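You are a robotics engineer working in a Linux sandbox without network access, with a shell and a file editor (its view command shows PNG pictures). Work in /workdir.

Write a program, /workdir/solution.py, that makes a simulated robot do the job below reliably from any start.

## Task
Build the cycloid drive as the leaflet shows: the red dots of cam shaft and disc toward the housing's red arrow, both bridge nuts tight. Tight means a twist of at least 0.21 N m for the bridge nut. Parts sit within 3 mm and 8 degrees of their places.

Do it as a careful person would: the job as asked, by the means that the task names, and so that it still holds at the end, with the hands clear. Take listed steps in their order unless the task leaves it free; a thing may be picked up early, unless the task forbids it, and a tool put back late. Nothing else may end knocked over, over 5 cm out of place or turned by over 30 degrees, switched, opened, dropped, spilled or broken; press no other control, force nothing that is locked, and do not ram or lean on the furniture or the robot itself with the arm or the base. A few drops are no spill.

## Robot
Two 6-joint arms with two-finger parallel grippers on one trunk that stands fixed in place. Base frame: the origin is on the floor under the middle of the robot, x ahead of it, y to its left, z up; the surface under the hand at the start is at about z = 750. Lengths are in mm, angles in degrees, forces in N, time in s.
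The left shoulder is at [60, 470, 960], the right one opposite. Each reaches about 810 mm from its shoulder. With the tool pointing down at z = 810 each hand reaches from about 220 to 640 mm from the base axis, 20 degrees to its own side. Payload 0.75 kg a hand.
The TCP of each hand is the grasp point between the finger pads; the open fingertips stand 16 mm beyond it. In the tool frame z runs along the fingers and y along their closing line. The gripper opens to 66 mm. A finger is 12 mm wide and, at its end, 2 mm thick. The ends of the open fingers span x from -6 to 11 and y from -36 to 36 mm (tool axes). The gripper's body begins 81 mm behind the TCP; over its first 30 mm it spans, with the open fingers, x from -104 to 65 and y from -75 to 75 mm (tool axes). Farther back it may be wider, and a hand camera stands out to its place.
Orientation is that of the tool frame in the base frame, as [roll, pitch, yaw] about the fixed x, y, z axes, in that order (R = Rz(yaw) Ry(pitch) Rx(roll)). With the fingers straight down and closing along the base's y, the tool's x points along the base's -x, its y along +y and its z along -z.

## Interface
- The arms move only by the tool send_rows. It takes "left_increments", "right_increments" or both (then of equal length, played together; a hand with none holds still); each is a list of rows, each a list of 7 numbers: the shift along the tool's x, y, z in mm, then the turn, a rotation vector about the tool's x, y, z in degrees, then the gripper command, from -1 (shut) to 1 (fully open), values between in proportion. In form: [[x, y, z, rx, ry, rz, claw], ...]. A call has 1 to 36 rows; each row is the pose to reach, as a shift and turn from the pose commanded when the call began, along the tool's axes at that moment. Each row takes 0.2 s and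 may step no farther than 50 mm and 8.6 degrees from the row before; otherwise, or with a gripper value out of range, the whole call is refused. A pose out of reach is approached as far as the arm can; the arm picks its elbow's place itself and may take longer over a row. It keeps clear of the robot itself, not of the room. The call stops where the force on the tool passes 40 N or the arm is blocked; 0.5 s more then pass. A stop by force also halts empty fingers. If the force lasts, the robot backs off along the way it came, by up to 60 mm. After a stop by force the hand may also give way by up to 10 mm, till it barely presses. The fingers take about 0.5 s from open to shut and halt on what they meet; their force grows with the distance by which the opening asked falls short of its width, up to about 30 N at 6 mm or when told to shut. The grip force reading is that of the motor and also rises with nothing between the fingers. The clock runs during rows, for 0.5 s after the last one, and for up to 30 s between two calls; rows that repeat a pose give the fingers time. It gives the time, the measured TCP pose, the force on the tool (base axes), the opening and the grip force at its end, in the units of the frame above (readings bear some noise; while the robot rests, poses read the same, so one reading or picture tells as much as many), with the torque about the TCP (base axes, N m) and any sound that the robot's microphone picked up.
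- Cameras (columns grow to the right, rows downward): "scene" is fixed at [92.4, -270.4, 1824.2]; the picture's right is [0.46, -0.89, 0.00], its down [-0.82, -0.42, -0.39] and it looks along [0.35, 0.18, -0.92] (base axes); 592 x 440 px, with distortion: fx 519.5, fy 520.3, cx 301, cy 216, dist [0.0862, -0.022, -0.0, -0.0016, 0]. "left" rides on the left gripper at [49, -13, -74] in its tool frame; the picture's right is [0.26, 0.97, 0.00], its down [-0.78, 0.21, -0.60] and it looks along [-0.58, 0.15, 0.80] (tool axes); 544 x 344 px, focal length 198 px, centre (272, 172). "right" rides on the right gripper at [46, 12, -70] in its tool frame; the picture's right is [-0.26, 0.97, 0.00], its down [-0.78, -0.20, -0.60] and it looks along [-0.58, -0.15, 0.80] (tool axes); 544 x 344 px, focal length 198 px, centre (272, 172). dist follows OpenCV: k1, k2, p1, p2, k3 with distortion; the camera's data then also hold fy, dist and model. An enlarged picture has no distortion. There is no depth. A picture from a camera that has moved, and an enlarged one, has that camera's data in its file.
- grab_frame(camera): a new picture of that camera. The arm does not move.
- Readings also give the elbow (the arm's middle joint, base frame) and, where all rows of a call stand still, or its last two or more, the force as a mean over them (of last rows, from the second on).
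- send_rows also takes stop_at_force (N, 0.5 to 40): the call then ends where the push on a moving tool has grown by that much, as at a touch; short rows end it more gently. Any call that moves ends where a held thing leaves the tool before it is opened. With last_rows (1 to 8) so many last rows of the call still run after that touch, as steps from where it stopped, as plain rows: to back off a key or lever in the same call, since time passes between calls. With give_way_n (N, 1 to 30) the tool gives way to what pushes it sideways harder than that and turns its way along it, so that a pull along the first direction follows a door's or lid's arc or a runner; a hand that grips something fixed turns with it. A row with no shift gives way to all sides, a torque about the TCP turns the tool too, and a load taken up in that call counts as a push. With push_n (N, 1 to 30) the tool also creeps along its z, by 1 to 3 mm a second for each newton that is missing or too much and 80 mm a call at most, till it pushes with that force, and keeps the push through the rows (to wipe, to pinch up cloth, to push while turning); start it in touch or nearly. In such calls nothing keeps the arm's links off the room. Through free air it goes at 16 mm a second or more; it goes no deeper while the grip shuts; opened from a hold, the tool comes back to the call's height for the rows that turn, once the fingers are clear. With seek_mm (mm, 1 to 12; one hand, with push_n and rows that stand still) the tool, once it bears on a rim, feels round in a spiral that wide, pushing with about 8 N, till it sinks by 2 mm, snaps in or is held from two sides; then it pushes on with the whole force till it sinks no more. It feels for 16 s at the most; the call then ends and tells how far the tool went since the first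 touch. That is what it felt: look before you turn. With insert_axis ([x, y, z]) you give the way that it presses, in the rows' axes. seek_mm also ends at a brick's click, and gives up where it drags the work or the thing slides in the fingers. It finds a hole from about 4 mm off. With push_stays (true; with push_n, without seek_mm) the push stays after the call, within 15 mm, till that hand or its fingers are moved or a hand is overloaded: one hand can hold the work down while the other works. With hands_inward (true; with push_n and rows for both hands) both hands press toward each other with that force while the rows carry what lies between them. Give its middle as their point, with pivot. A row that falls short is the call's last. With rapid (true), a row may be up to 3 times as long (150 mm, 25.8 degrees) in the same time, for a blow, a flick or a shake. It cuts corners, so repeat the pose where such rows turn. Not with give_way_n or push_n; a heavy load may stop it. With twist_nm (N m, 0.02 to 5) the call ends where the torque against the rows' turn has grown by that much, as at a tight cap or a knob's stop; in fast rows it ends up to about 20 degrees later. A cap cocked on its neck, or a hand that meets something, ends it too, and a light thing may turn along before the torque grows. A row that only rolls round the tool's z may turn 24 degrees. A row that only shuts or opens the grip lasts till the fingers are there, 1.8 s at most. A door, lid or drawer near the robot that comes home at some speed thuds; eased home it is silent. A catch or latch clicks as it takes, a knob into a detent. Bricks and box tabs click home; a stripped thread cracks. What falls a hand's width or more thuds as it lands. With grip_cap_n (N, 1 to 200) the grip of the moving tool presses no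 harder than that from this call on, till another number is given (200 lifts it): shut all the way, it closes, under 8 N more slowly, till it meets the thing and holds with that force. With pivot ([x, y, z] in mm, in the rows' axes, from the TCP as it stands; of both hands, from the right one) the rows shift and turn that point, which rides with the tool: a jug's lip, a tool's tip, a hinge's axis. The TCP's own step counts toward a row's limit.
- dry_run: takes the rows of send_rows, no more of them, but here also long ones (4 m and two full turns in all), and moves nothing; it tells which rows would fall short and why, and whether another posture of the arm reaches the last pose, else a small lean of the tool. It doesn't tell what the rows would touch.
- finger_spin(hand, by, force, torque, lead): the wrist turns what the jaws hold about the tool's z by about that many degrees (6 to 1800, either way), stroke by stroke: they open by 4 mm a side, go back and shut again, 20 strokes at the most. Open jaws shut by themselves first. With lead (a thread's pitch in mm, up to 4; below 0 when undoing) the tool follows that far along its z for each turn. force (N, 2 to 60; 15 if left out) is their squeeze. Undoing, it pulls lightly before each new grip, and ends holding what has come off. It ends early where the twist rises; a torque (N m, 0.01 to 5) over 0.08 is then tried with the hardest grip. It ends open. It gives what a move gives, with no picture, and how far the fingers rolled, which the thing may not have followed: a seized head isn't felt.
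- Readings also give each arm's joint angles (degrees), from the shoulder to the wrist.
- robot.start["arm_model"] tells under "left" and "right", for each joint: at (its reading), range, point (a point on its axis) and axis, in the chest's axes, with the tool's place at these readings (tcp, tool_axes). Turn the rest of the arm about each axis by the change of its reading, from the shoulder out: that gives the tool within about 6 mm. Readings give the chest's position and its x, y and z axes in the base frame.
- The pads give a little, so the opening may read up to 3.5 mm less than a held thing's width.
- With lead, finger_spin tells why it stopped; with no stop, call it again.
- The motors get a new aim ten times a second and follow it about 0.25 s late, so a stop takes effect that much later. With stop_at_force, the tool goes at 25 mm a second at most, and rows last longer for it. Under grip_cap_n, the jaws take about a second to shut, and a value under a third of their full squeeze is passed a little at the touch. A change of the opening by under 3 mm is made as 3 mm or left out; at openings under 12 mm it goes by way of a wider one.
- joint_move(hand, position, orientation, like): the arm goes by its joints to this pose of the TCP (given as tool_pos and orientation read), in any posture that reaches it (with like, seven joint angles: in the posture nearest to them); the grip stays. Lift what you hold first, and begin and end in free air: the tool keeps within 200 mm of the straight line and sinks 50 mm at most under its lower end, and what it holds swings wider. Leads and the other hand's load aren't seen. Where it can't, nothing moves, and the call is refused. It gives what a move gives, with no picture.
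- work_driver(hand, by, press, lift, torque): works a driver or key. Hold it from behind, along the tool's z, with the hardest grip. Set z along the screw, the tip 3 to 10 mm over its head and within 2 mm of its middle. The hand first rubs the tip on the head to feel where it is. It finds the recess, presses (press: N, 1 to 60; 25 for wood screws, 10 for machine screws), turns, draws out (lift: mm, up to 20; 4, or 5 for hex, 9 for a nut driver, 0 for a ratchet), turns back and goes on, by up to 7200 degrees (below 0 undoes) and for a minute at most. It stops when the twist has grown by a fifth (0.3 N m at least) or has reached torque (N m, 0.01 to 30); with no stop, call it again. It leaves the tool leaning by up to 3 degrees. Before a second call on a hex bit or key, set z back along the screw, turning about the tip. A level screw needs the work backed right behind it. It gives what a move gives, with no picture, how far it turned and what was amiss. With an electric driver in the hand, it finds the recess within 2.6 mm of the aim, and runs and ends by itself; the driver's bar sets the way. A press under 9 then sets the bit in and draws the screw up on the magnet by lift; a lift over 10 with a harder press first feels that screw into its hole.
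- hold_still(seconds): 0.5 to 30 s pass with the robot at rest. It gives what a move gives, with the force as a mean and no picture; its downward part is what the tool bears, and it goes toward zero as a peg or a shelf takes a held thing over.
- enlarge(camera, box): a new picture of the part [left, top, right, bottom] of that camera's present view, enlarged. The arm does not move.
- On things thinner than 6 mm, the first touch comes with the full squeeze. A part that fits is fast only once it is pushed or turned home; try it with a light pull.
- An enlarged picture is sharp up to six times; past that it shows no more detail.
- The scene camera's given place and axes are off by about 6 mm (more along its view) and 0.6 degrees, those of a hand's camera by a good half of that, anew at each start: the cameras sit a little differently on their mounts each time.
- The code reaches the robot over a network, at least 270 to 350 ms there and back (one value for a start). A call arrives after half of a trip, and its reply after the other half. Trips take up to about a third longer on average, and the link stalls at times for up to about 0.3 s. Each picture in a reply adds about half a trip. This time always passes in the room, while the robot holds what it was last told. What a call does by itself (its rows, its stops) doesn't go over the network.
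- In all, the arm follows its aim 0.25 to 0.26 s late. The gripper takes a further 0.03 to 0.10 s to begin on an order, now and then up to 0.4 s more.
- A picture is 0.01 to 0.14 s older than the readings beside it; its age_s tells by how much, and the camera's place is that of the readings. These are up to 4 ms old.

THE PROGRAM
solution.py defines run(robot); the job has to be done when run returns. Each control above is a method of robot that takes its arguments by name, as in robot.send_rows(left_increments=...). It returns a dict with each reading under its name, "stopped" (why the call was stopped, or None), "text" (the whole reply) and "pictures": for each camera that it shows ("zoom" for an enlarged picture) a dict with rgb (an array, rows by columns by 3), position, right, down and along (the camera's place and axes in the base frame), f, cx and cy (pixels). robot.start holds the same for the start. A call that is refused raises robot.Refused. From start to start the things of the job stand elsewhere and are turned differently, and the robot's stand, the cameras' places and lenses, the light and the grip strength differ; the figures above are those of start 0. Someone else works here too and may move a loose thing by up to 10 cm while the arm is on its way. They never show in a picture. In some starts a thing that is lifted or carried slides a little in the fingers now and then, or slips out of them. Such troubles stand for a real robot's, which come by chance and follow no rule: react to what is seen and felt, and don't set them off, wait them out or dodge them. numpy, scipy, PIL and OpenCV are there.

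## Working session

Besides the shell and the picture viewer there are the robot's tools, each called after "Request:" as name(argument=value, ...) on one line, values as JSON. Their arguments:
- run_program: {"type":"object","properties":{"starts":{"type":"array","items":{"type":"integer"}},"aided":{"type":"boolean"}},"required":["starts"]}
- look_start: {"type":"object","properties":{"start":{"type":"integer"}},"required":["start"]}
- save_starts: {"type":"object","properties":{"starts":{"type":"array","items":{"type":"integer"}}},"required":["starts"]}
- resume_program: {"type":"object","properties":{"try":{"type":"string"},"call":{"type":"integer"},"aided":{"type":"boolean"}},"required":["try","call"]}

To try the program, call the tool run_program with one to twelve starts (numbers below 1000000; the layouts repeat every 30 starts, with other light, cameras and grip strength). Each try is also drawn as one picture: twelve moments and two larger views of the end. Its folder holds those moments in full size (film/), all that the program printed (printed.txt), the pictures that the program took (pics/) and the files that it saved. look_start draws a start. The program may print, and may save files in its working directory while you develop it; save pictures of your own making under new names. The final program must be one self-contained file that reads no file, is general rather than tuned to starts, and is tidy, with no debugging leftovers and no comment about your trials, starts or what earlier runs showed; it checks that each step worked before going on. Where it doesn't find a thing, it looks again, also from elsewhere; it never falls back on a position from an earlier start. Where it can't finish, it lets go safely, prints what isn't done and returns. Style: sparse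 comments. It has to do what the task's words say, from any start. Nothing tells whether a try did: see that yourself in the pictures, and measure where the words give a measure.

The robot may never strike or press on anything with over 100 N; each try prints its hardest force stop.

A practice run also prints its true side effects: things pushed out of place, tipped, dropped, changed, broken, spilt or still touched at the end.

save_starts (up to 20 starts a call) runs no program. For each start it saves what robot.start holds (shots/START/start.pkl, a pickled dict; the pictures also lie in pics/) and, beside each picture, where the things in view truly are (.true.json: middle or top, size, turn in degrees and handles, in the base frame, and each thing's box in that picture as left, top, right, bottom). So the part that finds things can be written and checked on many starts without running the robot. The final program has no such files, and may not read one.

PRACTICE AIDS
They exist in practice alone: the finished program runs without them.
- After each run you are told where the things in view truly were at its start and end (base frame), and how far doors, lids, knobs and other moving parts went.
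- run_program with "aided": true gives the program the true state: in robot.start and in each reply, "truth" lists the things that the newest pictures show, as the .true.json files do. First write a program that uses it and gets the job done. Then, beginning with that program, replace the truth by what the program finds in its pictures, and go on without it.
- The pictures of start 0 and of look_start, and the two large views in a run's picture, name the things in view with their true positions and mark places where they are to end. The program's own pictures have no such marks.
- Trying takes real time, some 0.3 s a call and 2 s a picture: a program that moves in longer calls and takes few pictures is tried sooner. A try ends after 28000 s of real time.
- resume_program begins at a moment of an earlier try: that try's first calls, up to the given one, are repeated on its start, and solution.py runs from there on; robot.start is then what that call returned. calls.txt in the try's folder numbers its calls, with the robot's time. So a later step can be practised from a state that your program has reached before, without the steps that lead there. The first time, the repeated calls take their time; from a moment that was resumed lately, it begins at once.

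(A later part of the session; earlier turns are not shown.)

Request:
run_program(starts=[32,58,57,40,43,47,30,33,34,35,36,37])

```text
start 32: the program ran to its end; ended at 2417 s after 1170 calls; force stops 0; side effects: none; picture: runs/037_start32/film.png
truly, at the start (base frame, mm): drive housing middle [388.0, -171.0, 786.0], turned 52.0 degrees; ring pin middle [339.0, 229.0, 771.0], turned -16.0 degrees; ring pin middle [269.0, 173.0, 756.0], turned -151.0 degrees; ring pin middle [323.0, 127.0, 771.0], turned -90.0 degrees; ring pin middle [390.0, 274.0, 763.0], turned 89.0 degrees; ring pin middle [452.0, 183.0, 771.0], turned -122.0 degrees; ring pin middle [402.0, 174.0, 771.0], turned 102.0 degrees; ring pin middle [283.0, 232.0, 771.0], turned -135.0 degrees; ring pin middle [488.0, 191.0, 771.0], turned -1.0 degrees; ring pin middle [386.0, 132.0, 771.0], turned 70.0 degrees; cam shaft middle [502.0, 301.0, 759.0], turned -3.0 degrees; bronze bush middle [526.0, 14.0, 764.0], turned -154.0 degrees; lobed disc middle [312.0, -361.0, 768.0], turned 60.0 degrees; output flange middle [362.0, -512.0, 779.0], turned 28.0 degrees; bridge plate middle [472.0, -423.0, 770.0], turned -89.0 degrees; bridge nut middle [459.0, 241.0, 765.0], turned 82.0 degrees
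truly, at the end (base frame, mm): drive housing middle [388.0, -172.0, 786.0], turned 52.0 degrees; ring pin middle [423.0, -199.0, 781.0], turned -54.0 degrees; ring pin middle [421.0, -141.0, 781.0], turned -98.0 degrees; ring pin middle [397.0, -216.0, 781.0], turned -112.0 degrees; ring pin middle [366.0, -211.0, 781.0], turned 37.0 degrees; ring pin middle [394.0, -127.0, 781.0], turned -174.0 degrees; ring pin middle [433.0, -170.0, 781.0], turned 64.0 degrees; ring pin middle [345.0, -157.0, 781.0], turned -158.0 degrees; ring pin middle [364.0, -134.0, 781.0], turned -25.0 degrees; ring pin middle [346.0, -188.0, 781.0], turned -133.0 degrees; cam shaft middle [390.0, -173.0, 796.0], turned 50.0 degrees; bronze bush middle [390.0, -173.0, 786.0], turned 38.0 degrees; lobed disc middle [390.0, -174.0, 786.0], turned 52.0 degrees; output flange middle [387.0, -172.0, 799.0], turned 51.0 degrees; bridge plate middle [387.0, -171.0, 807.0], turned -128.0 degrees; bridge nut middle [346.0, -225.0, 820.0], turned 157.0 degrees
The drive is built and both nuts are tight.

start 58: the program ran to its end; ended at 2549 s after 1292 calls; force stops 0; side effects: none; picture: runs/037_start58/film.png
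truly, at the start (base frame, mm): drive housing middle [298.0, -51.0, 786.0], turned -104.0 degrees; ring pin middle [313.0, 245.0, 771.0], turned -11.0 degrees; ring pin middle [419.0, 215.0, 771.0], turned 121.0 degrees; ring pin middle [409.0, 354.0, 771.0], turned -124.0 degrees; ring pin middle [451.0, 258.0, 771.0], turned 150.0 degrees; ring pin middle [265.0, 385.0, 756.0], turned 161.0 degrees; ring pin middle [421.0, 186.0, 771.0], turned 141.0 degrees; ring pin middle [288.0, 356.0, 771.0], turned -149.0 degrees; ring pin middle [246.0, 230.0, 771.0], turned -21.0 degrees; ring pin middle [223.0, 284.0, 763.0], turned 123.0 degrees; cam shaft middle [516.0, 231.0, 759.0], turned -91.0 degrees; bronze bush middle [482.0, 329.0, 764.0], turned 77.0 degrees; lobed disc middle [243.0, -244.0, 766.0], turned 176.0 degrees; output flange middle [292.0, -350.0, 779.0], turned 114.0 degrees; bridge plate middle [426.0, -378.0, 770.0], turned -91.0 degrees; bridge nut middle [395.0, 299.0, 765.0], turned -159.0 degrees
truly, at the end (base frame, mm): drive housing middle [296.0, -51.0, 786.0], turned -103.0 degrees; ring pin middle [252.0, -41.0, 781.0], turned -39.0 degrees; ring pin middle [341.0, -45.0, 781.0], turned 109.0 degrees; ring pin middle [298.0, -6.0, 781.0], turned 135.0 degrees; ring pin middle [255.0, -71.0, 781.0], turned 112.0 degrees; ring pin middle [334.0, -75.0, 781.0], turned -98.0 degrees; ring pin middle [278.0, -92.0, 781.0], turned 114.0 degrees; ring pin middle [268.0, -15.0, 781.0], turned 169.0 degrees; cam shaft middle [292.0, -50.0, 796.0], turned -101.0 degrees; bronze bush middle [292.0, -51.0, 786.0], turned -43.0 degrees; lobed disc middle [292.0, -51.0, 786.0], turned -103.0 degrees; output flange middle [295.0, -51.0, 799.0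], turned 167.0 degrees; bridge plate middle [295.0, -51.0, 807.0], turned -103.0 degrees; bridge nut middle [281.0, -117.0, 820.0], turned -43.0 degrees; bridge nut middle [311.0, 16.0, 820.0], turned 113.0 degrees; kitting board middle [356.0, -377.0, 757.0], turned -91.0 degrees
The drive is built and both nuts are tight.

start 57: the program ran to its end; ended at 2439 s after 1175 calls; force stops 0; side effects: none; picture: runs/037_start57/film.png
truly, at the start (base frame, mm): drive housing middle [322.0, -118.0, 786.0], turned 0.0 degrees; ring pin middle [477.0, 275.0, 763.0], turned 122.0 degrees; ring pin middle [336.0, 205.0, 771.0], turned 90.0 degrees; ring pin middle [288.0, 199.0, 771.0], turned 73.0 degrees; ring pin middle [262.0, 246.0, 756.0], turned -90.0 degrees; ring pin middle [423.0, 123.0, 771.0], turned 77.0 degrees; ring pin middle [287.0, 274.0, 763.0], turned -84.0 degrees; ring pin middle [311.0, 88.0, 771.0], turned -176.0 degrees; ring pin middle [304.0, 231.0, 771.0], turned -18.0 degrees; ring pin middle [361.0, 235.0, 771.0], turned -159.0 degrees; cam shaft middle [552.0, 31.0, 759.0], turned -89.0 degrees; bronze bush middle [533.0, 192.0, 764.0], turned -110.0 degrees; lobed disc middle [396.0, -341.0, 768.0], turned -93.0 degrees; output flange middle [332.0, -544.0, 779.0], turned 86.0 degrees; bridge plate middle [480.0, -463.0, 770.0], turned -92.0 degrees; bridge nut middle [379.0, 100.0, 765.0], turned 168.0 degrees
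truly, at the end (base frame, mm): drive housing middle [320.0, -121.0, 786.0], turned 0.0 degrees; ring pin middle [360.0, -99.0, 781.0], turned 92.0 degrees; ring pin middle [305.0, -79.0, 781.0], turned 75.0 degrees; ring pin middle [349.0, -155.0, 781.0], turned -163.0 degrees; ring pin middle [276.0, -129.0, 781.0], turned -89.0 degrees; ring pin middle [336.0, -79.0, 781.0], turned 77.0 degrees; ring pin middle [291.0, -156.0, 781.0], turned 34.0 degrees; ring pin middle [281.0, -99.0, 781.0], turned -176.0 degrees; ring pin middle [321.0, -166.0, 781.0], turned -75.0 degrees; ring pin middle [365.0, -128.0, 781.0], turned 171.0 degrees; cam shaft middle [320.0, -124.0, 796.0], turned -1.0 degrees; bronze bush middle [320.0, -125.0, 786.0], turned 150.0 degrees; lobed disc middle [320.0, -125.0, 786.0], turned 1.0 degrees; output flange middle [320.0, -122.0, 799.0], turned 180.0 degrees; bridge plate middle [320.0, -122.0, 807.0], turned -180.0 degrees; bridge nut middle [252.0, -121.0, 820.0], turned -68.0 degrees
The drive is built and both nuts are tight.

start 40: the program ran to its end; ended at 2722 s after 1383 calls; force stops 0; side effects: none; picture: runs/037_start40/film.png
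truly, at the start (base frame, mm): drive housing middle [345.0, -104.0, 786.0], turned -154.0 degrees; ring pin middle [259.0, 135.0, 771.0], turned 177.0 degrees; ring pin middle [374.0, 188.0, 771.0], turned -154.0 degrees; ring pin middle [212.0, 257.0, 756.0], turned -87.0 degrees; ring pin middle [243.0, 174.0, 771.0], turned -5.0 degrees; ring pin middle [295.0, 249.0, 771.0], turned 89.0 degrees; ring pin middle [419.0, 309.0, 771.0], turned -11.0 degrees; ring pin middle [290.0, 306.0, 771.0], turned -61.0 degrees; ring pin middle [214.0, 135.0, 756.0], turned -87.0 degrees; ring pin middle [429.0, 265.0, 771.0], turned 18.0 degrees; cam shaft middle [323.0, 123.0, 786.0], turned -51.0 degrees; bronze bush middle [447.0, 114.0, 768.0], turned -125.0 degrees; lobed disc middle [251.0, -278.0, 768.0], turned 169.0 degrees; output flange middle [289.0, -431.0, 779.0], turned -165.0 degrees; bridge plate middle [431.0, -355.0, 770.0], turned -91.0 degrees; bridge nut middle [373.0, 294.0, 765.0], turned -19.0 degrees
truly, at the end (base frame, mm): drive housing middle [345.0, -105.0, 786.0], turned -154.0 degrees; ring pin middle [356.0, -62.0, 781.0], turned -156.0 degrees; ring pin middle [389.0, -109.0, 781.0], turned -147.0 degrees; ring pin middle [325.0, -65.0, 781.0], turned -39.0 degrees; ring pin middle [349.0, -150.0, 781.0], turned 176.0 degrees; ring pin middle [304.0, -87.0, 781.0], turned -27.0 degrees; bronze bush middle [343.0, -103.0, 786.0], turned -143.0 degrees; lobed disc middle [343.0, -103.0, 786.0], turned -154.0 degrees; output flange middle [344.0, -106.0, 799.0], turned -154.0 degrees; bridge plate middle [344.0, -105.0, 807.0], turned -154.0 degrees; bridge nut middle [283.0, -135.0, 820.0], turned -11.0 degrees; bridge nut middle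 [406.0, -76.0, 820.0], turned -18.0 degrees; table scale tare button middle [444.0, 570.0, 769.0], slid to -0.0 (shut 0.0, open 2.0); kitting board middle [361.0, -353.0, 757.0], turned -91.0 degrees; table scale middle [530.0, 625.0, 759.0], turned -90.0 degrees; grey plug middle [228.0, -720.0, 765.0], turned -90.0 degrees
truly, parts that move: table scale tare button slides from 0 (shut) to 2 (open) mm: -0 at the start, -0 to -0 on the way, -0 at the end
The drive is built and both nuts are tight.

start 43: the program ran to its end; ended at 1976 s after 1002 calls; force stops 1, the hardest at 40 N; side effects: cd bridge is still touched; picture: runs/037_start43/film.png
truly, at the start (base frame, mm): drive housing middle [359.0, -134.0, 786.0], turned -72.0 degrees; ring pin middle [294.0, 92.0, 771.0], turned 126.0 degrees; ring pin middle [261.0, 274.0, 763.0], turned 142.0 degrees; ring pin middle [360.0, 209.0, 771.0], turned 115.0 degrees; ring pin middle [332.0, 210.0, 771.0], turned -45.0 degrees; ring pin middle [358.0, 250.0, 771.0], turned 141.0 degrees; ring pin middle [428.0, 268.0, 763.0], turned 20.0 degrees; ring pin middle [418.0, 85.0, 771.0], turned -29.0 degrees; ring pin middle [236.0, 239.0, 771.0], turned -58.0 degrees; cam shaft middle [500.0, 132.0, 759.0], turned 130.0 degrees; bronze bush middle [465.0, 208.0, 768.0], turned 145.0 degrees; lobed disc middle [327.0, -307.0, 766.0], turned 166.0 degrees; output flange middle [282.0, -531.0, 779.0], turned -124.0 degrees; bridge plate middle [420.0, -440.0, 770.0], turned -90.0 degrees; bridge nut middle [362.0, 131.0, 765.0], turned -35.0 degrees; bridge nut middle [409.0, 203.0, 765.0], turned 179.0 degrees
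truly, at the end (base frame, mm): drive housing middle [344.0, -152.0, 786.0], turned -63.0 degrees; ring pin middle [327.0, -193.0, 781.0], turned 122.0 degrees; ring pin middle [304.0, -172.0, 781.0], turned -102.0 degrees; ring pin middle [382.0, -176.0, 781.0], turned 125.0 degrees; ring pin middle [389.0, -146.0, 781.0], turned 111.0 degrees; ring pin middle [317.0, -116.0, 781.0], turned -65.0 degrees; ring pin middle [358.0, -195.0, 781.0], turned -174.0 degrees; ring pin middle [346.0, -106.0, 781.0], turned 19.0 degrees; ring pin middle [300.0, -142.0, 781.0], turned -64.0 degrees; ring pin middle [375.0, -118.0, 781.0], turned 147.0 degrees; cam shaft middle [340.0, -154.0, 797.0], turned -62.0 degrees; bronze bush middle [341.0, -154.0, 786.0], turned 12.0 degrees; lobed disc middle [341.0, -154.0, 786.0], turned -63.0 degrees; output flange middle [342.0, -153.0, 800.0], turned -64.0 degrees; bridge plate middle [340.0, -151.0, 829.0], turned -65.0 degrees; bridge nut middle [364.0, 125.0, 765.0], turned -35.0 degrees
CRASH  @ arm.load.pose), seats, True)
  File "solution.py", line 1722, in __init__
    self.poses, costs, self.fees, self.values, self.seats = (np.array(column) for column in zip(*nodes))
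    ^^^^^^^^^^^^^^^^^^^^^^^^^^^^^^^^^^^^^^^^^^^^^^^^^^^^^
ValueError: not enough values to unpack (expected 5, got 0)

start 47: the program ran to its end; ended at 1779 s after 909 calls; force stops 0; side effects: none; picture: runs/037_start47/film.png
truly, at the start (base frame, mm): drive housing middle [361.0, -68.0, 786.0], turned -84.0 degrees; ring pin middle [232.0, 242.0, 771.0], turned 9.0 degrees; ring pin middle [261.0, 144.0, 771.0], turned 64.0 degrees; ring pin middle [320.0, 179.0, 771.0], turned -180.0 degrees; ring pin middle [362.0, 155.0, 771.0], turned 175.0 degrees; ring pin middle [242.0, 305.0, 771.0], turned -25.0 degrees; ring pin middle [357.0, 258.0, 771.0], turned 28.0 degrees; ring pin middle [429.0, 264.0, 771.0], turned 128.0 degrees; ring pin middle [244.0, 178.0, 771.0], turned -67.0 degrees; ring pin middle [396.0, 170.0, 771.0], turned -145.0 degrees; cam shaft middle [241.0, 81.0, 786.0], turned -92.0 degrees; bronze bush middle [433.0, 72.0, 768.0], turned 91.0 degrees; lobed disc middle [258.0, -317.0, 768.0], turned -179.0 degrees; output flange middle [343.0, -460.0, 779.0], turned 85.0 degrees; bridge plate middle [419.0, -403.0, 770.0], turned -83.0 degrees; bridge nut middle [279.0, 215.0, 765.0], turned -5.0 degrees
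truly, at the end (base frame, mm): drive housing middle [359.0, -69.0, 786.0], turned -84.0 degrees; ring pin middle [402.0, -80.0, 781.0], turned 171.0 degrees; ring pin middle [327.0, -101.0, 781.0], turned 150.0 degrees; ring pin middle [321.0, -43.0, 781.0], turned -66.0 degrees; ring pin middle [385.0, -105.0, 781.0], turned -28.0 degrees; ring pin middle [314.0, -73.0, 781.0], turned 70.0 degrees; ring pin middle [399.0, -49.0, 781.0], turned -155.0 degrees; bronze bush middle [355.0, -68.0, 786.0], turned 67.0 degrees; lobed disc middle [355.0, -68.0, 786.0], turned -84.0 degrees; output flange middle [358.0, -68.0, 799.0], turned 95.0 degrees; bridge plate middle [358.0, -68.0, 807.0], turned -85.0 degrees; bridge nut middle [352.0, -1.0, 820.0], turned 121.0 degrees; bridge nut middle [365.0, -136.0, 820.0], turned -48.0 degrees; kitting board middle [349.0, -411.0, 757.0], turned -83.0 degrees; table scale tare button middle [444.0, 570.0, 769.0], slid to -0.0 (shut 0.0, open 2.0); grey plug middle [228.0, -720.0, 765.0], turned -90.0 degrees
truly, parts that move: table scale tare button slides from 0 (shut) to 2 (open) mm: -0 at the start, -0 to -0 on the way, -0 at the end
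The drive is built and both nuts are tight.

start 30: the program ran to its end; ended at 2343 s after 1210 calls; force stops 0; side effects: none; picture: runs/037_start30/film.png
truly, at the start (base frame, mm): drive housing middle [417.0, -135.0, 786.0], turned 105.0 degrees; ring pin middle [338.0, 223.0, 771.0], turned 4.0 degrees; ring pin middle [370.0, 236.0, 771.0], turned 165.0 degrees; ring pin middle [317.0, 99.0, 756.0], turned 90.0 degrees; ring pin middle [390.0, 181.0, 771.0], turned 94.0 degrees; ring pin middle [551.0, 241.0, 771.0], turned -51.0 degrees; ring pin middle [364.0, 193.0, 771.0], turned 157.0 degrees; ring pin middle [533.0, 150.0, 771.0], turned -48.0 degrees; ring pin middle [486.0, 133.0, 771.0], turned -25.0 degrees; ring pin middle [485.0, 287.0, 756.0], turned -41.0 degrees; cam shaft middle [582.0, 11.0, 778.0], turned -148.0 degrees; bronze bush middle [321.0, 23.0, 764.0], turned 68.0 degrees; lobed disc middle [440.0, -310.0, 767.0], turned 47.0 degrees; output flange middle [426.0, -539.0, 779.0], turned 78.0 degrees; bridge plate middle [524.0, -442.0, 770.0], turned -95.0 degrees; bridge nut middle [432.0, 121.0, 765.0], turned 123.0 degrees
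truly, at the end (base frame, mm): drive housing middle [414.0, -137.0, 786.0], turned 105.0 degrees; ring pin middle [441.0, -100.0, 781.0], turned 164.0 degrees; ring pin middle [455.0, -156.0, 781.0], turned 119.0 degrees; ring pin middle [433.0, -178.0, 781.0], turned 139.0 degrees; ring pin middle [402.0, -180.0, 781.0], turned 61.0 degrees; ring pin middle [411.0, -92.0, 781.0], turned -71.0 degrees; ring pin middle [377.0, -162.0, 781.0], turned 126.0 degrees; ring pin middle [370.0, -133.0, 781.0], turned -77.0 degrees; ring pin middle [383.0, -105.0, 781.0], turned -11.0 degrees; ring pin middle [458.0, -125.0, 781.0], turned -58.0 degrees; cam shaft middle [417.0, -136.0, 796.0], turned 106.0 degrees; lobed disc middle [417.0, -136.0, 786.0], turned 105.0 degrees; output flange middle [414.0, -137.0, 799.0], turned 104.0 degrees; bridge plate middle [415.0, -137.0, 807.0], turned -76.0 degrees; bridge nut middle [432.0, -203.0, 820.0], turned -134.0 degrees; bridge nut middle [397.0, -71.0, 820.0], turned 172.0 degrees
The drive is built and both nuts are tight.

start 33: the program ran to its end; ended at 1903 s after 984 calls; force stops 0; side effects: none; picture: runs/037_start33/film.png
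truly, at the start (base frame, mm): drive housing middle [467.0, -8.0, 786.0], turned -79.0 degrees; ring pin middle [485.0, 230.0, 771.0], turned -41.0 degrees; ring pin middle [315.0, 337.0, 756.0], turned -97.0 degrees; ring pin middle [373.0, 378.0, 756.0], turned -3.0 degrees; ring pin middle [383.0, 221.0, 771.0], turned 119.0 degrees; ring pin middle [404.0, 352.0, 771.0], turned 176.0 degrees; ring pin middle [466.0, 316.0, 771.0], turned -7.0 degrees; ring pin middle [486.0, 347.0, 771.0], turned 169.0 degrees; ring pin middle [340.0, 204.0, 771.0], turned -98.0 degrees; ring pin middle [530.0, 202.0, 771.0], turned 63.0 degrees; cam shaft middle [335.0, 125.0, 786.0], turned -153.0 degrees; bronze bush middle [576.0, 366.0, 764.0], turned -94.0 degrees; lobed disc middle [402.0, -207.0, 766.0], turned 160.0 degrees; output flange middle [421.0, -442.0, 779.0], turned -59.0 degrees; bridge plate middle [536.0, -341.0, 770.0], turned -90.0 degrees; bridge nut middle [542.0, 277.0, 765.0], turned 83.0 degrees
truly, at the end (base frame, mm): drive housing middle [467.0, -8.0, 786.0], turned -79.0 degrees; ring pin middle [439.0, -43.0, 781.0], turned -60.0 degrees; ring pin middle [496.0, -42.0, 781.0], turned 37.0 degrees; ring pin middle [511.0, -15.0, 781.0], turned 85.0 degrees; ring pin middle [427.0, 14.0, 781.0], turned 142.0 degrees; ring pin middle [482.0, 35.0, 781.0], turned -37.0 degrees; ring pin middle [423.0, -17.0, 781.0], turned 138.0 degrees; bronze bush middle [464.0, -8.0, 786.0], turned -153.0 degrees; lobed disc middle [465.0, -8.0, 786.0], turned -78.0 degrees; output flange middle [467.0, -8.0, 799.0], turned 12.0 degrees; bridge plate middle [467.0, -8.0, 807.0], turned 101.0 degrees; bridge nut middle [480.0, -75.0, 820.0], turned 159.0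 degrees; bridge nut middle [454.0, 59.0, 820.0], turned 5.0 degrees; grey plug middle [328.0, -670.0, 765.0], turned -90.0 degrees; kitting board middle [466.0, -341.0, 757.0], turned -90.0 degrees; grey plug middle [328.0, -718.0, 765.0], turned -90.0 degrees
The drive is built and both nuts are tight.

start 34: the program ran to its end; ended at 2539 s after 1273 calls; force stops 0; side effects: none; picture: runs/037_start34/film.png
truly, at the start (base frame, mm): drive housing middle [380.0, -1.0, 786.0], turned -7.0 degrees; ring pin middle [462.0, 283.0, 771.0], turned -141.0 degrees; ring pin middle [425.0, 185.0, 771.0], turned -103.0 degrees; ring pin middle [494.0, 251.0, 771.0], turned 171.0 degrees; ring pin middle [335.0, 212.0, 771.0], turned 171.0 degrees; ring pin middle [425.0, 239.0, 771.0], turned -81.0 degrees; ring pin middle [423.0, 368.0, 763.0], turned 114.0 degrees; ring pin middle [342.0, 304.0, 771.0], turned -105.0 degrees; ring pin middle [551.0, 354.0, 771.0], turned -37.0 degrees; ring pin middle [501.0, 219.0, 771.0], turned -144.0 degrees; cam shaft middle [426.0, 124.0, 786.0], turned 25.0 degrees; bronze bush middle [571.0, 108.0, 764.0], turned -8.0 degrees; lobed disc middle [319.0, -276.0, 766.0], turned -178.0 degrees; output flange middle [406.0, -425.0, 779.0], turned -136.0 degrees; bridge plate middle [517.0, -351.0, 770.0], turned -94.0 degrees; bridge nut middle [394.0, 293.0, 765.0], turned -167.0 degrees
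truly, at the end (base frame, mm): drive housing middle [380.0, 0.0, 786.0], turned -7.0 degrees; ring pin middle [335.0, -2.0, 781.0], turned -164.0 degrees; ring pin middle [405.0, -38.0, 781.0], turned -126.0 degrees; ring pin middle [421.0, 18.0, 781.0], turned 148.0 degrees; ring pin middle [370.0, 44.0, 781.0], turned 163.0 degrees; ring pin middle [400.0, 40.0, 781.0], turned -103.0 degrees; ring pin middle [344.0, 28.0, 781.0], turned 74.0 degrees; ring pin middle [423.0, -13.0, 781.0], turned 112.0 degrees; ring pin middle [374.0, -45.0, 781.0], turned -83.0 degrees; ring pin middle [347.0, -30.0, 781.0], turned -166.0 degrees; cam shaft middle [380.0, -3.0, 796.0], turned -9.0 degrees; lobed disc middle [379.0, -2.0, 786.0], turned -8.0 degrees; output flange middle [380.0, 0.0, 799.0], turned -96.0 degrees; bridge plate middle [379.0, 0.0, 807.0], turned 173.0 degrees; bridge nut middle [313.0, 9.0, 825.0], turned 8.0 degrees; bridge nut middle [543.0, 372.0, 765.0], turned -32.0 degrees
Not done: the nuts; no bridge nut was found.

start 35: the program ran to its end; ended at 1515 s after 772 calls; force stops 0; side effects: none; picture: runs/037_start35/film.png
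truly, at the start (base frame, mm): drive housing middle [384.0, 6.0, 786.0], turned -153.0 degrees; ring pin middle [536.0, 424.0, 763.0], turned 162.0 degrees; ring pin middle [499.0, 350.0, 771.0], turned -174.0 degrees; ring pin middle [545.0, 311.0, 771.0], turned 127.0 degrees; ring pin middle [332.0, 327.0, 771.0], turned -140.0 degrees; ring pin middle [372.0, 379.0, 771.0], turned -43.0 degrees; ring pin middle [343.0, 382.0, 771.0], turned 3.0 degrees; ring pin middle [462.0, 424.0, 763.0], turned 101.0 degrees; ring pin middle [310.0, 263.0, 756.0], turned -93.0 degrees; ring pin middle [552.0, 351.0, 771.0], turned -76.0 degrees; cam shaft middle [513.0, 181.0, 786.0], turned -165.0 degrees; bronze bush middle [439.0, 219.0, 768.0], turned -90.0 degrees; lobed disc middle [331.0, -206.0, 768.0], turned 106.0 degrees; output flange middle [392.0, -329.0, 779.0], turned 2.0 degrees; bridge plate middle [522.0, -255.0, 770.0], turned -84.0 degrees; bridge nut middle [417.0, 419.0, 759.0], turned -65.0 degrees
truly, at the end (base frame, mm): drive housing middle [384.0, 6.0, 786.0], turned -153.0 degrees; ring pin middle [360.0, -32.0, 781.0], turned 116.0 degrees; ring pin middle [420.0, 33.0, 781.0], turned -178.0 degrees; ring pin middle [429.0, 4.0, 781.0], turned 110.0 degrees; ring pin middle [363.0, 46.0, 781.0], turned -173.0 degrees; ring pin middle [343.0, 24.0, 781.0], turned -77.0 degrees; ring pin middle [394.0, 50.0, 781.0], turned -30.0 degrees; ring pin middle [341.0, -7.0, 781.0], turned 13.0 degrees; ring pin middle [417.0, -25.0, 781.0], turned -7.0 degrees; ring pin middle [390.0, -39.0, 781.0], turned -123.0 degrees; cam shaft middle [466.0, 197.0, 767.0], turned 14.0 degrees; bronze bush middle [439.0, 219.0, 768.0], turned -90.0 degrees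; lobed disc middle [331.0, -206.0, 768.0], turned 106.0 degrees; output flange middle [392.0, -329.0, 779.0], turned 2.0 degrees; bridge plate middle [522.0, -255.0, 770.0], turned -84.0 degrees; bridge nut middle [417.0, 419.0, 759.0], turned -65.0 degrees
Not done: the cam shaft, the bush, the disc, the flange, the bridge, the nuts; no cam shaft was found.

start 36: the program ran to its end; ended at 1454 s after 732 calls; force stops 0; side effects: none; picture: runs/037_start36/film.png
truly, at the start (base frame, mm): drive housing middle [476.0, -89.0, 786.0], turned -101.0 degrees; ring pin middle [601.0, 300.0, 771.0], turned -31.0 degrees; ring pin middle [506.0, 320.0, 763.0], turned -14.0 degrees; ring pin middle [414.0, 151.0, 771.0], turned -132.0 degrees; ring pin middle [478.0, 139.0, 771.0], turned -21.0 degrees; ring pin middle [386.0, 177.0, 771.0], turned -99.0 degrees; ring pin middle [407.0, 209.0, 771.0], turned 176.0 degrees; ring pin middle [602.0, 237.0, 771.0], turned 102.0 degrees; ring pin middle [376.0, 323.0, 763.0], turned -173.0 degrees; ring pin middle [566.0, 290.0, 771.0], turned -128.0 degrees; cam shaft middle [606.0, 111.0, 786.0], turned -171.0 degrees; bronze bush middle [421.0, 58.0, 764.0], turned 117.0 degrees; lobed disc middle [385.0, -296.0, 767.0], turned -177.0 degrees; output flange middle [439.0, -404.0, 779.0], turned 157.0 degrees; bridge plate middle [580.0, -403.0, 770.0], turned -89.0 degrees; bridge nut middle [386.0, 277.0, 765.0], turned 153.0 degrees
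truly, at the end (base frame, mm): drive housing middle [475.0, -88.0, 786.0], turned -99.0 degrees; ring pin middle [430.0, -81.0, 781.0], turned -37.0 degrees; ring pin middle [514.0, -109.0, 781.0], turned -22.0 degrees; ring pin middle [519.0, -79.0, 781.0], turned -171.0 degrees; ring pin middle [491.0, -130.0, 781.0], turned 31.0 degrees; ring pin middle [445.0, -53.0, 781.0], turned -110.0 degrees; ring pin middle [460.0, -131.0, 781.0], turned 47.0 degrees; ring pin middle [436.0, -111.0, 781.0], turned -165.0 degrees; cam shaft middle [472.0, -87.0, 796.0], turned -104.0 degrees; lobed disc middle [472.0, -87.0, 786.0], turned -98.0 degrees; output flange middle [475.0, -88.0, 799.0], turned 172.0 degrees; bridge plate middle [475.0, -88.0, 807.0], turned -99.0 degrees; bridge nut middle [382.0, 277.0, 765.0], turned 153.0 degrees; bridge nut middle [486.0, -21.0, 825.0], turned -165.0 degrees; kitting board middle [510.0, -404.0, 757.0], turned -89.0 degrees; grey plug middle [378.0, -720.0, 765.0], turned -90.0 degrees
Not done: the nuts; no grip suits the bridge nut.

start 37: the program ran to its end; ended at 2450 s after 1277 calls; force stops 0; side effects: none; picture: runs/037_start37/film.png
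truly, at the start (base frame, mm): drive housing middle [355.0, -151.0, 786.0], turned 173.0 degrees; ring pin middle [394.0, 274.0, 763.0], turned -124.0 degrees; ring pin middle [407.0, 169.0, 771.0], turned -31.0 degrees; ring pin middle [287.0, 156.0, 771.0], turned 126.0 degrees; ring pin middle [360.0, 136.0, 771.0], turned -159.0 degrees; ring pin middle [301.0, 194.0, 771.0], turned 25.0 degrees; ring pin middle [374.0, 103.0, 771.0], turned 17.0 degrees; ring pin middle [337.0, 254.0, 763.0], turned -36.0 degrees; ring pin middle [473.0, 209.0, 771.0], turned 28.0 degrees; ring pin middle [301.0, 229.0, 771.0], turned 145.0 degrees; cam shaft middle [389.0, 31.0, 786.0], turned -26.0 degrees; bronze bush middle [460.0, 14.0, 768.0], turned 81.0 degrees; lobed disc middle [275.0, -383.0, 768.0], turned 94.0 degrees; output flange middle [331.0, -495.0, 779.0], turned 48.0 degrees; bridge plate middle [463.0, -448.0, 770.0], turned -83.0 degrees; bridge nut middle [448.0, 153.0, 765.0], turned 19.0 degrees
truly, at the end (base frame, mm): drive housing middle [353.0, -158.0, 786.0], turned 171.0 degrees; ring pin middle [310.0, -144.0, 781.0], turned -179.0 degrees; ring pin middle [398.0, -157.0, 781.0], turned -147.0 degrees; ring pin middle [331.0, -198.0, 781.0], turned -44.0 degrees; ring pin middle [329.0, -119.0, 781.0], turned 177.0 degrees; ring pin middle [311.0, -175.0, 781.0], turned -133.0 degrees; ring pin middle [388.0, -186.0, 781.0], turned -7.0 degrees; ring pin middle [362.0, -202.0, 781.0], turned -90.0 degrees; ring pin middle [359.0, -114.0, 781.0], turned -13.0 degrees; ring pin middle [386.0, -128.0, 781.0], turned -13.0 degrees; cam shaft middle [353.0, -155.0, 796.0], turned 173.0 degrees; bronze bush middle [353.0, -156.0, 786.0],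 turned 72.0 degrees; lobed disc middle [353.0, -156.0, 786.0], turned 172.0 degrees; output flange middle [353.0, -158.0, 799.0], turned 82.0 degrees; bridge plate middle [353.0, -159.0, 807.0], turned 171.0 degrees; bridge nut middle [420.0, -168.0, 825.0], turned -11.0 degrees
Not done: the nuts; no bridge nut was found.
```

```bash
cd /workdir; cat > tr.sh <<'E'
#!/bin/bash
# tr.sh run from to
grep -v "jog\|see sight\|STATE\|line_up\|  held\|descend\|inspect True\|see locate\|  twist [0-9] \|best_stop" runs/$1/trace.txt | awk -v a=$2 -v b=$3 '$1>=a && $1<=b' | cut -c1-${4:-170}
E
chmod +x tr.sh; for s in 34 37 36; do echo == $s; grep "collect \['bush\|collect \['bridge nut" runs/037_start$s/trace.txt | cut -c1-200; grep "study bridge nut\|study bush" runs/037_start$s/trace.txt | cut -c1-150; done
```

```text
== 34
   268 #146   collect ['bush', 'bridge nut'] [(567, 110, 764, 20, 0.84), (388, 294, 766, 0, 0.86), (459, 371, 759, 11, 0.84)]
  1093 #541   collect ['bush', 'bridge nut'] [(568, 110, 764, 20, 0.85), (388, 293, 766, 0, 0.85), (459, 371, 759, 10, 0.83)]
  1782 #869   collect ['bridge nut'] []
  1960 #968   collect ['bush', 'bridge nut'] [(390, 167, 755, 0, 0.49)]
  2040 #1008   collect ['bridge nut'] []
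  2297 #1150   collect ['bush', 'bridge nut'] []
  2530 #1272   collect ['bush', 'bridge nut'] []
  1240 #601   study bush k72 n2 sc 0.82 [566.7  109.31 762.39] lean 20.6 d [-1.54 -0.81 -1.75  0.34  1.99 -4.5 ]
  1650 #809   study bridge nut k142 n2 sc 0.88 [389.05 293.57 766.42] lean 1.0 d [ 1.2   0.39  0.92 -0.54 -0.83 -0.26]
  1716 #837   study bridge nut k149 n2 sc 0.90 [459.09 370.29 760.07] lean 11.0 d [-0.22 -1.15  1.47 -1.45  1.07 -0.49]
  1950 #964   study bridge nut k152 n2 sc 0.31 [539.27 376.   760.93] lean 9.7 d [-4.15 -3.73  2.31  1.43  5.    0.74]
  1960 #968   study bridge nut k154 n2 sc 0.84 [390.16 166.85 755.22] lean 6.1 d [ 3.82  2.68 -6.06 -4.92 -9.81 -0.62]
  2265 #1134   study bridge nut k164 n2 sc 0.45 [540.35 375.76 760.99] lean 28.4 d [ 3.21  2.49 -2.    4.83 -0.69  1.73]
  2274 #1138   study bridge nut k166 n2 sc 0.38 [540.57 376.5  759.67] lean 16.4 d [-3.32  0.64  1.87 10.31 -3.48  1.38]
  2281 #1142   study bridge nut k168 n2 sc 0.36 [539.71 376.64 760.12] lean 2.8 d [-1.9  -1.63  1.4  -6.93  1.91  0.04]
  2289 #1146   study bridge nut k170 n2 sc 0.35 [539.3  376.55 760.36] lean 2.7 d [-1.54 -0.85  1.1  -6.    1.08  0.15]
  2297 #1150   study bridge nut k172 n2 sc 0.35 [540.12 378.29 758.84] lean 5.1 d [-1.21 -0.42  1.02 -0.67 -2.2  -0.18]
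  2494 #1256   study bridge nut k174 n2 sc 0.33 [538.12 373.54 759.54] lean 7.9 d [-1.43 -2.66 -1.78 -6.44  8.88 -1.47]
  2503 #1260   study bridge nut k176 n2 sc 0.38 [539.49 375.95 760.5 ] lean 9.2 d [ 2.4   2.7   1.43  3.46 -6.69  0.19]
  2511 #1264   study bridge nut k178 n2 sc 0.33 [537.33 372.94 759.3 ] lean 7.3 d [-1.41 -1.51  0.2  -5.77  5.95 -0.22]
  2522 #1268   study bridge nut k180 n2 sc 0.33 [541.24 379.29 760.77] lean 14.0 d [0. 0. 0. 0. 0. 0.]
  2530 #1272   study bridge nut k182 n2 sc 0.34 [536.98 373.26 758.9 ] lean 4.2 d [  6.7    0.53   2.14 -10.4    2.57   0.25]
== 37
   278 #161   collect ['bush', 'bridge nut'] [(460, 12, 768, 0, 0.89), (450, 152, 766, 0, 0.86), (499, 128, 766, 0, 0.86)]
  1579 #807   collect ['bridge nut'] [(499, 128, 766, 0, 0.86)]
  1886 #978   collect ['bush', 'bridge nut'] [(300, -380, 766, 0, 0.79)]
  2004 #1028   collect ['bridge nut'] []
  2226 #1154   collect ['bush', 'bridge nut'] []
  2439 #1276   collect ['bush', 'bridge nut'] []
   931 #472   study bush k66 n2 sc 0.79 [459.18  12.37 766.04] lean 0.4 d [-0.51  0.78 -1.55 -0.39 -0.16 -0.03]
  1430 #741   study bridge nut k143 n2 sc 0.88 [448.93 150.91 767.1 ] lean 1.4 d [-1.03 -1.2   1.6  -0.93 -1.   -0.43]
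  1473 #761   study bridge nut k147 n2 sc 0.87 [279.15 -43.53 758.35] lean 1.0 d [-1.1  -1.69  0.85  0.82 -0.58 -0.19]
  1593 #812   study bridge nut k153 n2 sc 0.88 [498.73 127.79 766.74] lean 1.5 d [-0.06 -0.08  1.24 -1.19 -0.93 -0.69]
  1639 #833   study bridge nut k157 n2 sc 0.87 [288.87 -42.28 758.64] lean 0.9 d [-1.74 -1.    1.14  0.77 -0.54 -0.3 ]
  1909 #983   study bridge nut k164 n2 sc 0.88 [ 299.99 -379.77  766.49] lean 1.1 d [-0.04  0.1   0.99  0.65 -0.93 -0.27]
  2222 #1150   study bridge nut k169 n2 sc 0.25 [633.46 -70.97 757.88] lean 14.8 d [0. 0. 0. 0. 0. 0.]
  2226 #1154   study bridge nut k171 n2 sc 0.30 [640.  -33.2 757.5] lean 0.0 d [0. 0. 0. 0. 0. 0.]
  2426 #1268   study bridge nut k173 n2 sc 0.24 [640.  -42.2 757.5] lean 0.0 d [0. 0. 0. 0. 0. 0.]
  2432 #1272   study bridge nut k175 n2 sc 0.19 [ 611.2 -224.   757.5] lean 0.0 d [0. 0. 0. 0. 0. 0.]
  2439 #1276   study bridge nut k177 n2 sc 0.27 [638.2 -42.2 757.5] lean 0.0 d [0. 0. 0. 0. 0. 0.]
== 36
   271 #159   collect ['bush', 'bridge nut'] [(420, 57, 764, 19, 0.88), (582, 180, 766, 0, 0.86), (386, 278, 766, 0, 0.85)]
  1062 #531   study bush k75 n2 sc 0.83 [417.79  57.2  761.92] lean 19.4 d [-1.99  0.2  -2.08  0.12  0.24 -0.06]
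  1389 #702   study bridge nut k126 n2 sc 0.87 [578.75 180.49 764.43] lean 1.1 d [-3.32  0.6  -1.07 -0.59 -0.9  -0.2 ]
  1448 #731   study bridge nut k133 n2 sc 0.87 [382.7  277.31 765.78] lean 1.0 d [-3.25 -0.42  0.28 -0.44 -0.9  -0.15]
```

```bash
cd /workdir && ./tr.sh 037_start43 1750 2000; ./tr.sh 037_start35 850 1500 | head -50
```

```text
  1756 #882   grip right lobed disc [ 324. -308.  766.] lean 9 tilt 0 [ 0.02  0.7   0.13  0.22 -0.08  0.18] F[-3. -2.  5.] op36.7
  1783 #895   wiggle F[-1. -4. 12.] op36.7
  1783 #895   enter False 19.2 [ 1.01  1.51 18.43  0.28 -0.7 ]
  1783 #895   seat False [ 1.01  1.51 18.43  0.28 -0.7 ]
  1800 #903   wiggle F[-2. -2. 13.] op37.0
  1800 #903   enter False 19.2 [ 3.07  2.99 18.84  0.35 -0.61]
  1800 #903   seat False [ 3.07  2.99 18.84  0.35 -0.61]
  1817 #914   enter True 19.2 [-1.31 -1.02 14.53  0.68 -0.14]
  1820 #915   press True [ 0.1   0.04 -0.11  0.14  0.11] F[-0.  1. 11.] op37.0
  1820 #916   seat True [ 0.98  0.32 -0.34  0.24 -0.04]
  1820 #916   insert True F[-0.  1. 11.] op37.0
  1824 #920   locate (array([-0.07,  0.15, -0.61]), 0.2) lobed disc yaw 0.0 None
  1824 #920   install DONE lobed disc cpu 210
  1824 #922   locate (array([ 0.18,  0.17, -1.46]), 0.5) cam shaft yaw -3.6 None
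  1831 #924   see grip cam shaft k127 sc 0.73 sh 0.43 d [-1.09 -1.26 -0.85 -0.33  1.02  0.66]
  1839 #928   grip right cam shaft [ 358. -136.  796.] lean 0 tilt 0 [ 0.24  0.45  0.12  0.7  -0.55 -0.1 ] F[-3. -3.  2.] op8.7
  1844 #931   twist 4
  1844 #933   locate (array([ 0.12, -0.06, -1.24]), 0.9) cam shaft yaw 0.4 None
  1853 #937   study output flange k130 n2 sc 0.84 [ 277.22 -533.63  779.49] lean 0.4 d [ 0.43 -0.21  0.24 -0.13  0.42 -0.02]
  1866 #943   see align_flange output flange k132 sc 0.89 sh 1.00 d [-0.09 -0.25  0.17 -0.23  0.29  0.  ]
  1866 #943   see align_flange output flange k133 sc 0.89 sh 1.00 d [ 0.08 -0.12  0.22 -0.14  0.36  0.  ]
  1866 #943   see align_flange output flange k134 sc 0.91 sh 1.00 d [ 0.84 -0.71 -0.03 -0.06  0.14 -0.  ]
  1866 #943   flange yaw 55.1 k135 [-14. -14. -14. -14. -12.  -7.  -9.  -7.  -7.  -7.  -7.  -7.  -7.  -3.  -1.  -3.  -5.  -1.  11.   8.  -4.  -3.   1.  -0. -15. -16. -17.
  1866 #943   any_grip 0.2 right width 28 at [ 0.  0. 30.] hand tilt 0
  1873 #946   see grip output flange k138 sc 0.85 sh 0.96 d [ 0.31 -0.23  0.11 -0.22  0.17  0.  ]
  1880 #950   grip right output flange [ 277. -534.  779.] lean 0 tilt 0 [-0.68 -0.49 -0.8  -0.77 -0.89 -0.15] F[-2.  0.  2.] op27.2
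  1900 #961   enter True 27.900000000000006 [-0.85 -0.66 22.83  0.86  0.05]
  1903 #962   press True [ 0.73  0.4  -0.19  0.44  0.24] F[1. 2. 8.] op27.2
  1903 #963   seat True [ 0.81  0.59 -0.17  0.24  0.18]
  1903 #963   insert True F[1. 2. 8.] op27.2
  1908 #967   locate (array([-0.71,  0.51, -0.27]), 0.4) output flange yaw -89.8 None
  1908 #967   install DONE output flange cpu 215
  1912 #972   locate (array([ 0.  ,  0.17, -0.34]), 0.7) cam shaft yaw 0.6 None
  1933 #980   study bridge plate k148 n2 sc 0.94 [ 416.05 -443.32  768.65] lean 0.2 d [ 0.53  0.35 -1.35 -0.03 -0.22  0.01]
  1933 #980   any_grip 0.7 right width 45.2 at [-0.  0.  4.] hand tilt 0
  1938 #983   see grip bridge plate k150 sc 0.94 sh 0.80 d [ 0.55  0.   -0.91  0.11  0.14  0.06]
  1945 #987   grip right bridge plate [ 416. -443.  770.] lean 0 tilt 0 [ 0.07  0.42 -0.86 -0.24 -0.2   0.13] F[-5.  0.  3.] op45.4
  1965 #996   wiggle F[-1. -1. 10.] op45.4
  1965 #996   enter True 19.05 [ 0.2   1.03 15.94  0.7   1.04]
  1970 #998   press True [ 0.19  2.04  0.67  0.45 -0.13] F[-7. -8. 22.] op44.0
  1970 #999   inspect False [-3.33  0.02  2.9 ] [-0.18  0.08 -0.98]
  1970 #999   seat False [-0.16  7.39 13.57 11.    1.14]
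  1973 #1000 STOPPED send_rows stopped in row 8 (right hand): the force on the tool passed its limit at 40 N (the readings are from after the stop); the commanded pose is
  1973 #1000 ASTRAY right 10 from [ 49.  41.  83.   2.  55. -58.] aim [ 43.  37.  84.  15.  58. -69.] is [ 46.  41.  83.   9.  59. -66.] rep [ 45.8  29.7   0.   93.8   9.
  1976 #1002   insert raised Stopped('stopped in row 8 (right hand): the force on the tool passed its limit at 40 N (the readings are from after the stop); the commanded 
  1976 #1002   install raised ValueError('not enough values to unpack (expected 5, got 0)')
  1976 #1002 Traceback (most recent call last):
   888 #454   sweep 11 views
   904 #459   study cam shaft k64 n2 sc 0.56 [472.33 196.75 765.69] lean 89.7 d [  3.1    1.65   2.98   7.33 -47.3    1.45]
   904 #459   collect ['cam shaft'] [(472, 197, 766, 90, 0.54)]
   904 #459   search_near cam shaft [452.29  90.91 836.66]
   916 #463   study cam shaft k66 n2 sc 0.49 [472.42 196.96 764.98] lean 89.6 d [-0.22  0.14 -0.91 -6.19 27.59 -0.52]
   955 #487   sweep 12 views
   966 #491   study cam shaft k68 n2 sc 0.48 [472.32 196.7  764.68] lean 89.6 d [  1.85   1.26   2.46   8.74 -34.15  -1.29]
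   973 #495   study cam shaft k70 n2 sc 0.50 [470.76 196.12 761.87] lean 90.4 d [  0.41   0.65  -0.29   3.19 -12.95  -0.88]
   973 #495   collect ['cam shaft'] []
   973 #495   search_near cam shaft [472.42 196.96 764.98]
  1185 #620   sweep 62 views
  1185 #620   collect ['bridge plate'] [(524, -256, 770, 0, 0.95)]
  1185 #620   collect ['lobed disc'] [(334, -206, 768, 0, 0.86)]
  1185 #620   collect ['output flange'] [(393, -329, 779, 0, 0.83)]
  1185 #620   collect ['bush', 'bridge nut'] [(443, 218, 768, 0, 0.9), (420, 418, 759, 10, 0.89), (500, 251, 766, 0, 0.82)]
  1185 #620   collect ['stand'] [(399, 215, 761, 0, 0.77)]
  1226 #625   study cam shaft k72 n2 sc 0.47 [471.59 196.16 762.21] lean 90.7 d [  0.43  -2.1    0.69   7.41 -24.84  -0.91]
  1233 #629   study cam shaft k74 n2 sc 0.48 [467.68 195.38 762.52] lean 91.2 d [ -3.1   -2.79   1.21 -13.74  56.04  -2.23]
  1240 #633   study cam shaft k76 n2 sc 0.24 [340.08 372.03 762.68] lean 92.2 d [-0.98 -0.05  0.55 -1.64 21.49 -0.81]
  1247 #637   study cam shaft k78 n2 sc 0.33 [343.77 371.77 762.23] lean 87.3 d [ 0.09 -0.   -0.   -0.03 -1.65  0.08]
  1247 #637   collect ['cam shaft'] []
  1247 #637   collect ['ring pin'] []
  1462 #762   sweep 62 views
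  1462 #762   collect ['bridge plate'] [(524, -256, 770, 0, 0.96)]
  1462 #762   collect ['lobed disc'] [(334, -206, 768, 0, 0.84)]
  1462 #762   collect ['output flange'] [(393, -329, 779, 0, 0.83)]
  1462 #762   collect ['bush', 'bridge nut'] [(441, 218, 768, 0, 0.87), (420, 418, 759, 11, 0.86), (499, 251, 766, 0, 0.81)]
  1462 #762   collect ['stand'] [(398, 214, 761, 0, 0.73)]
```

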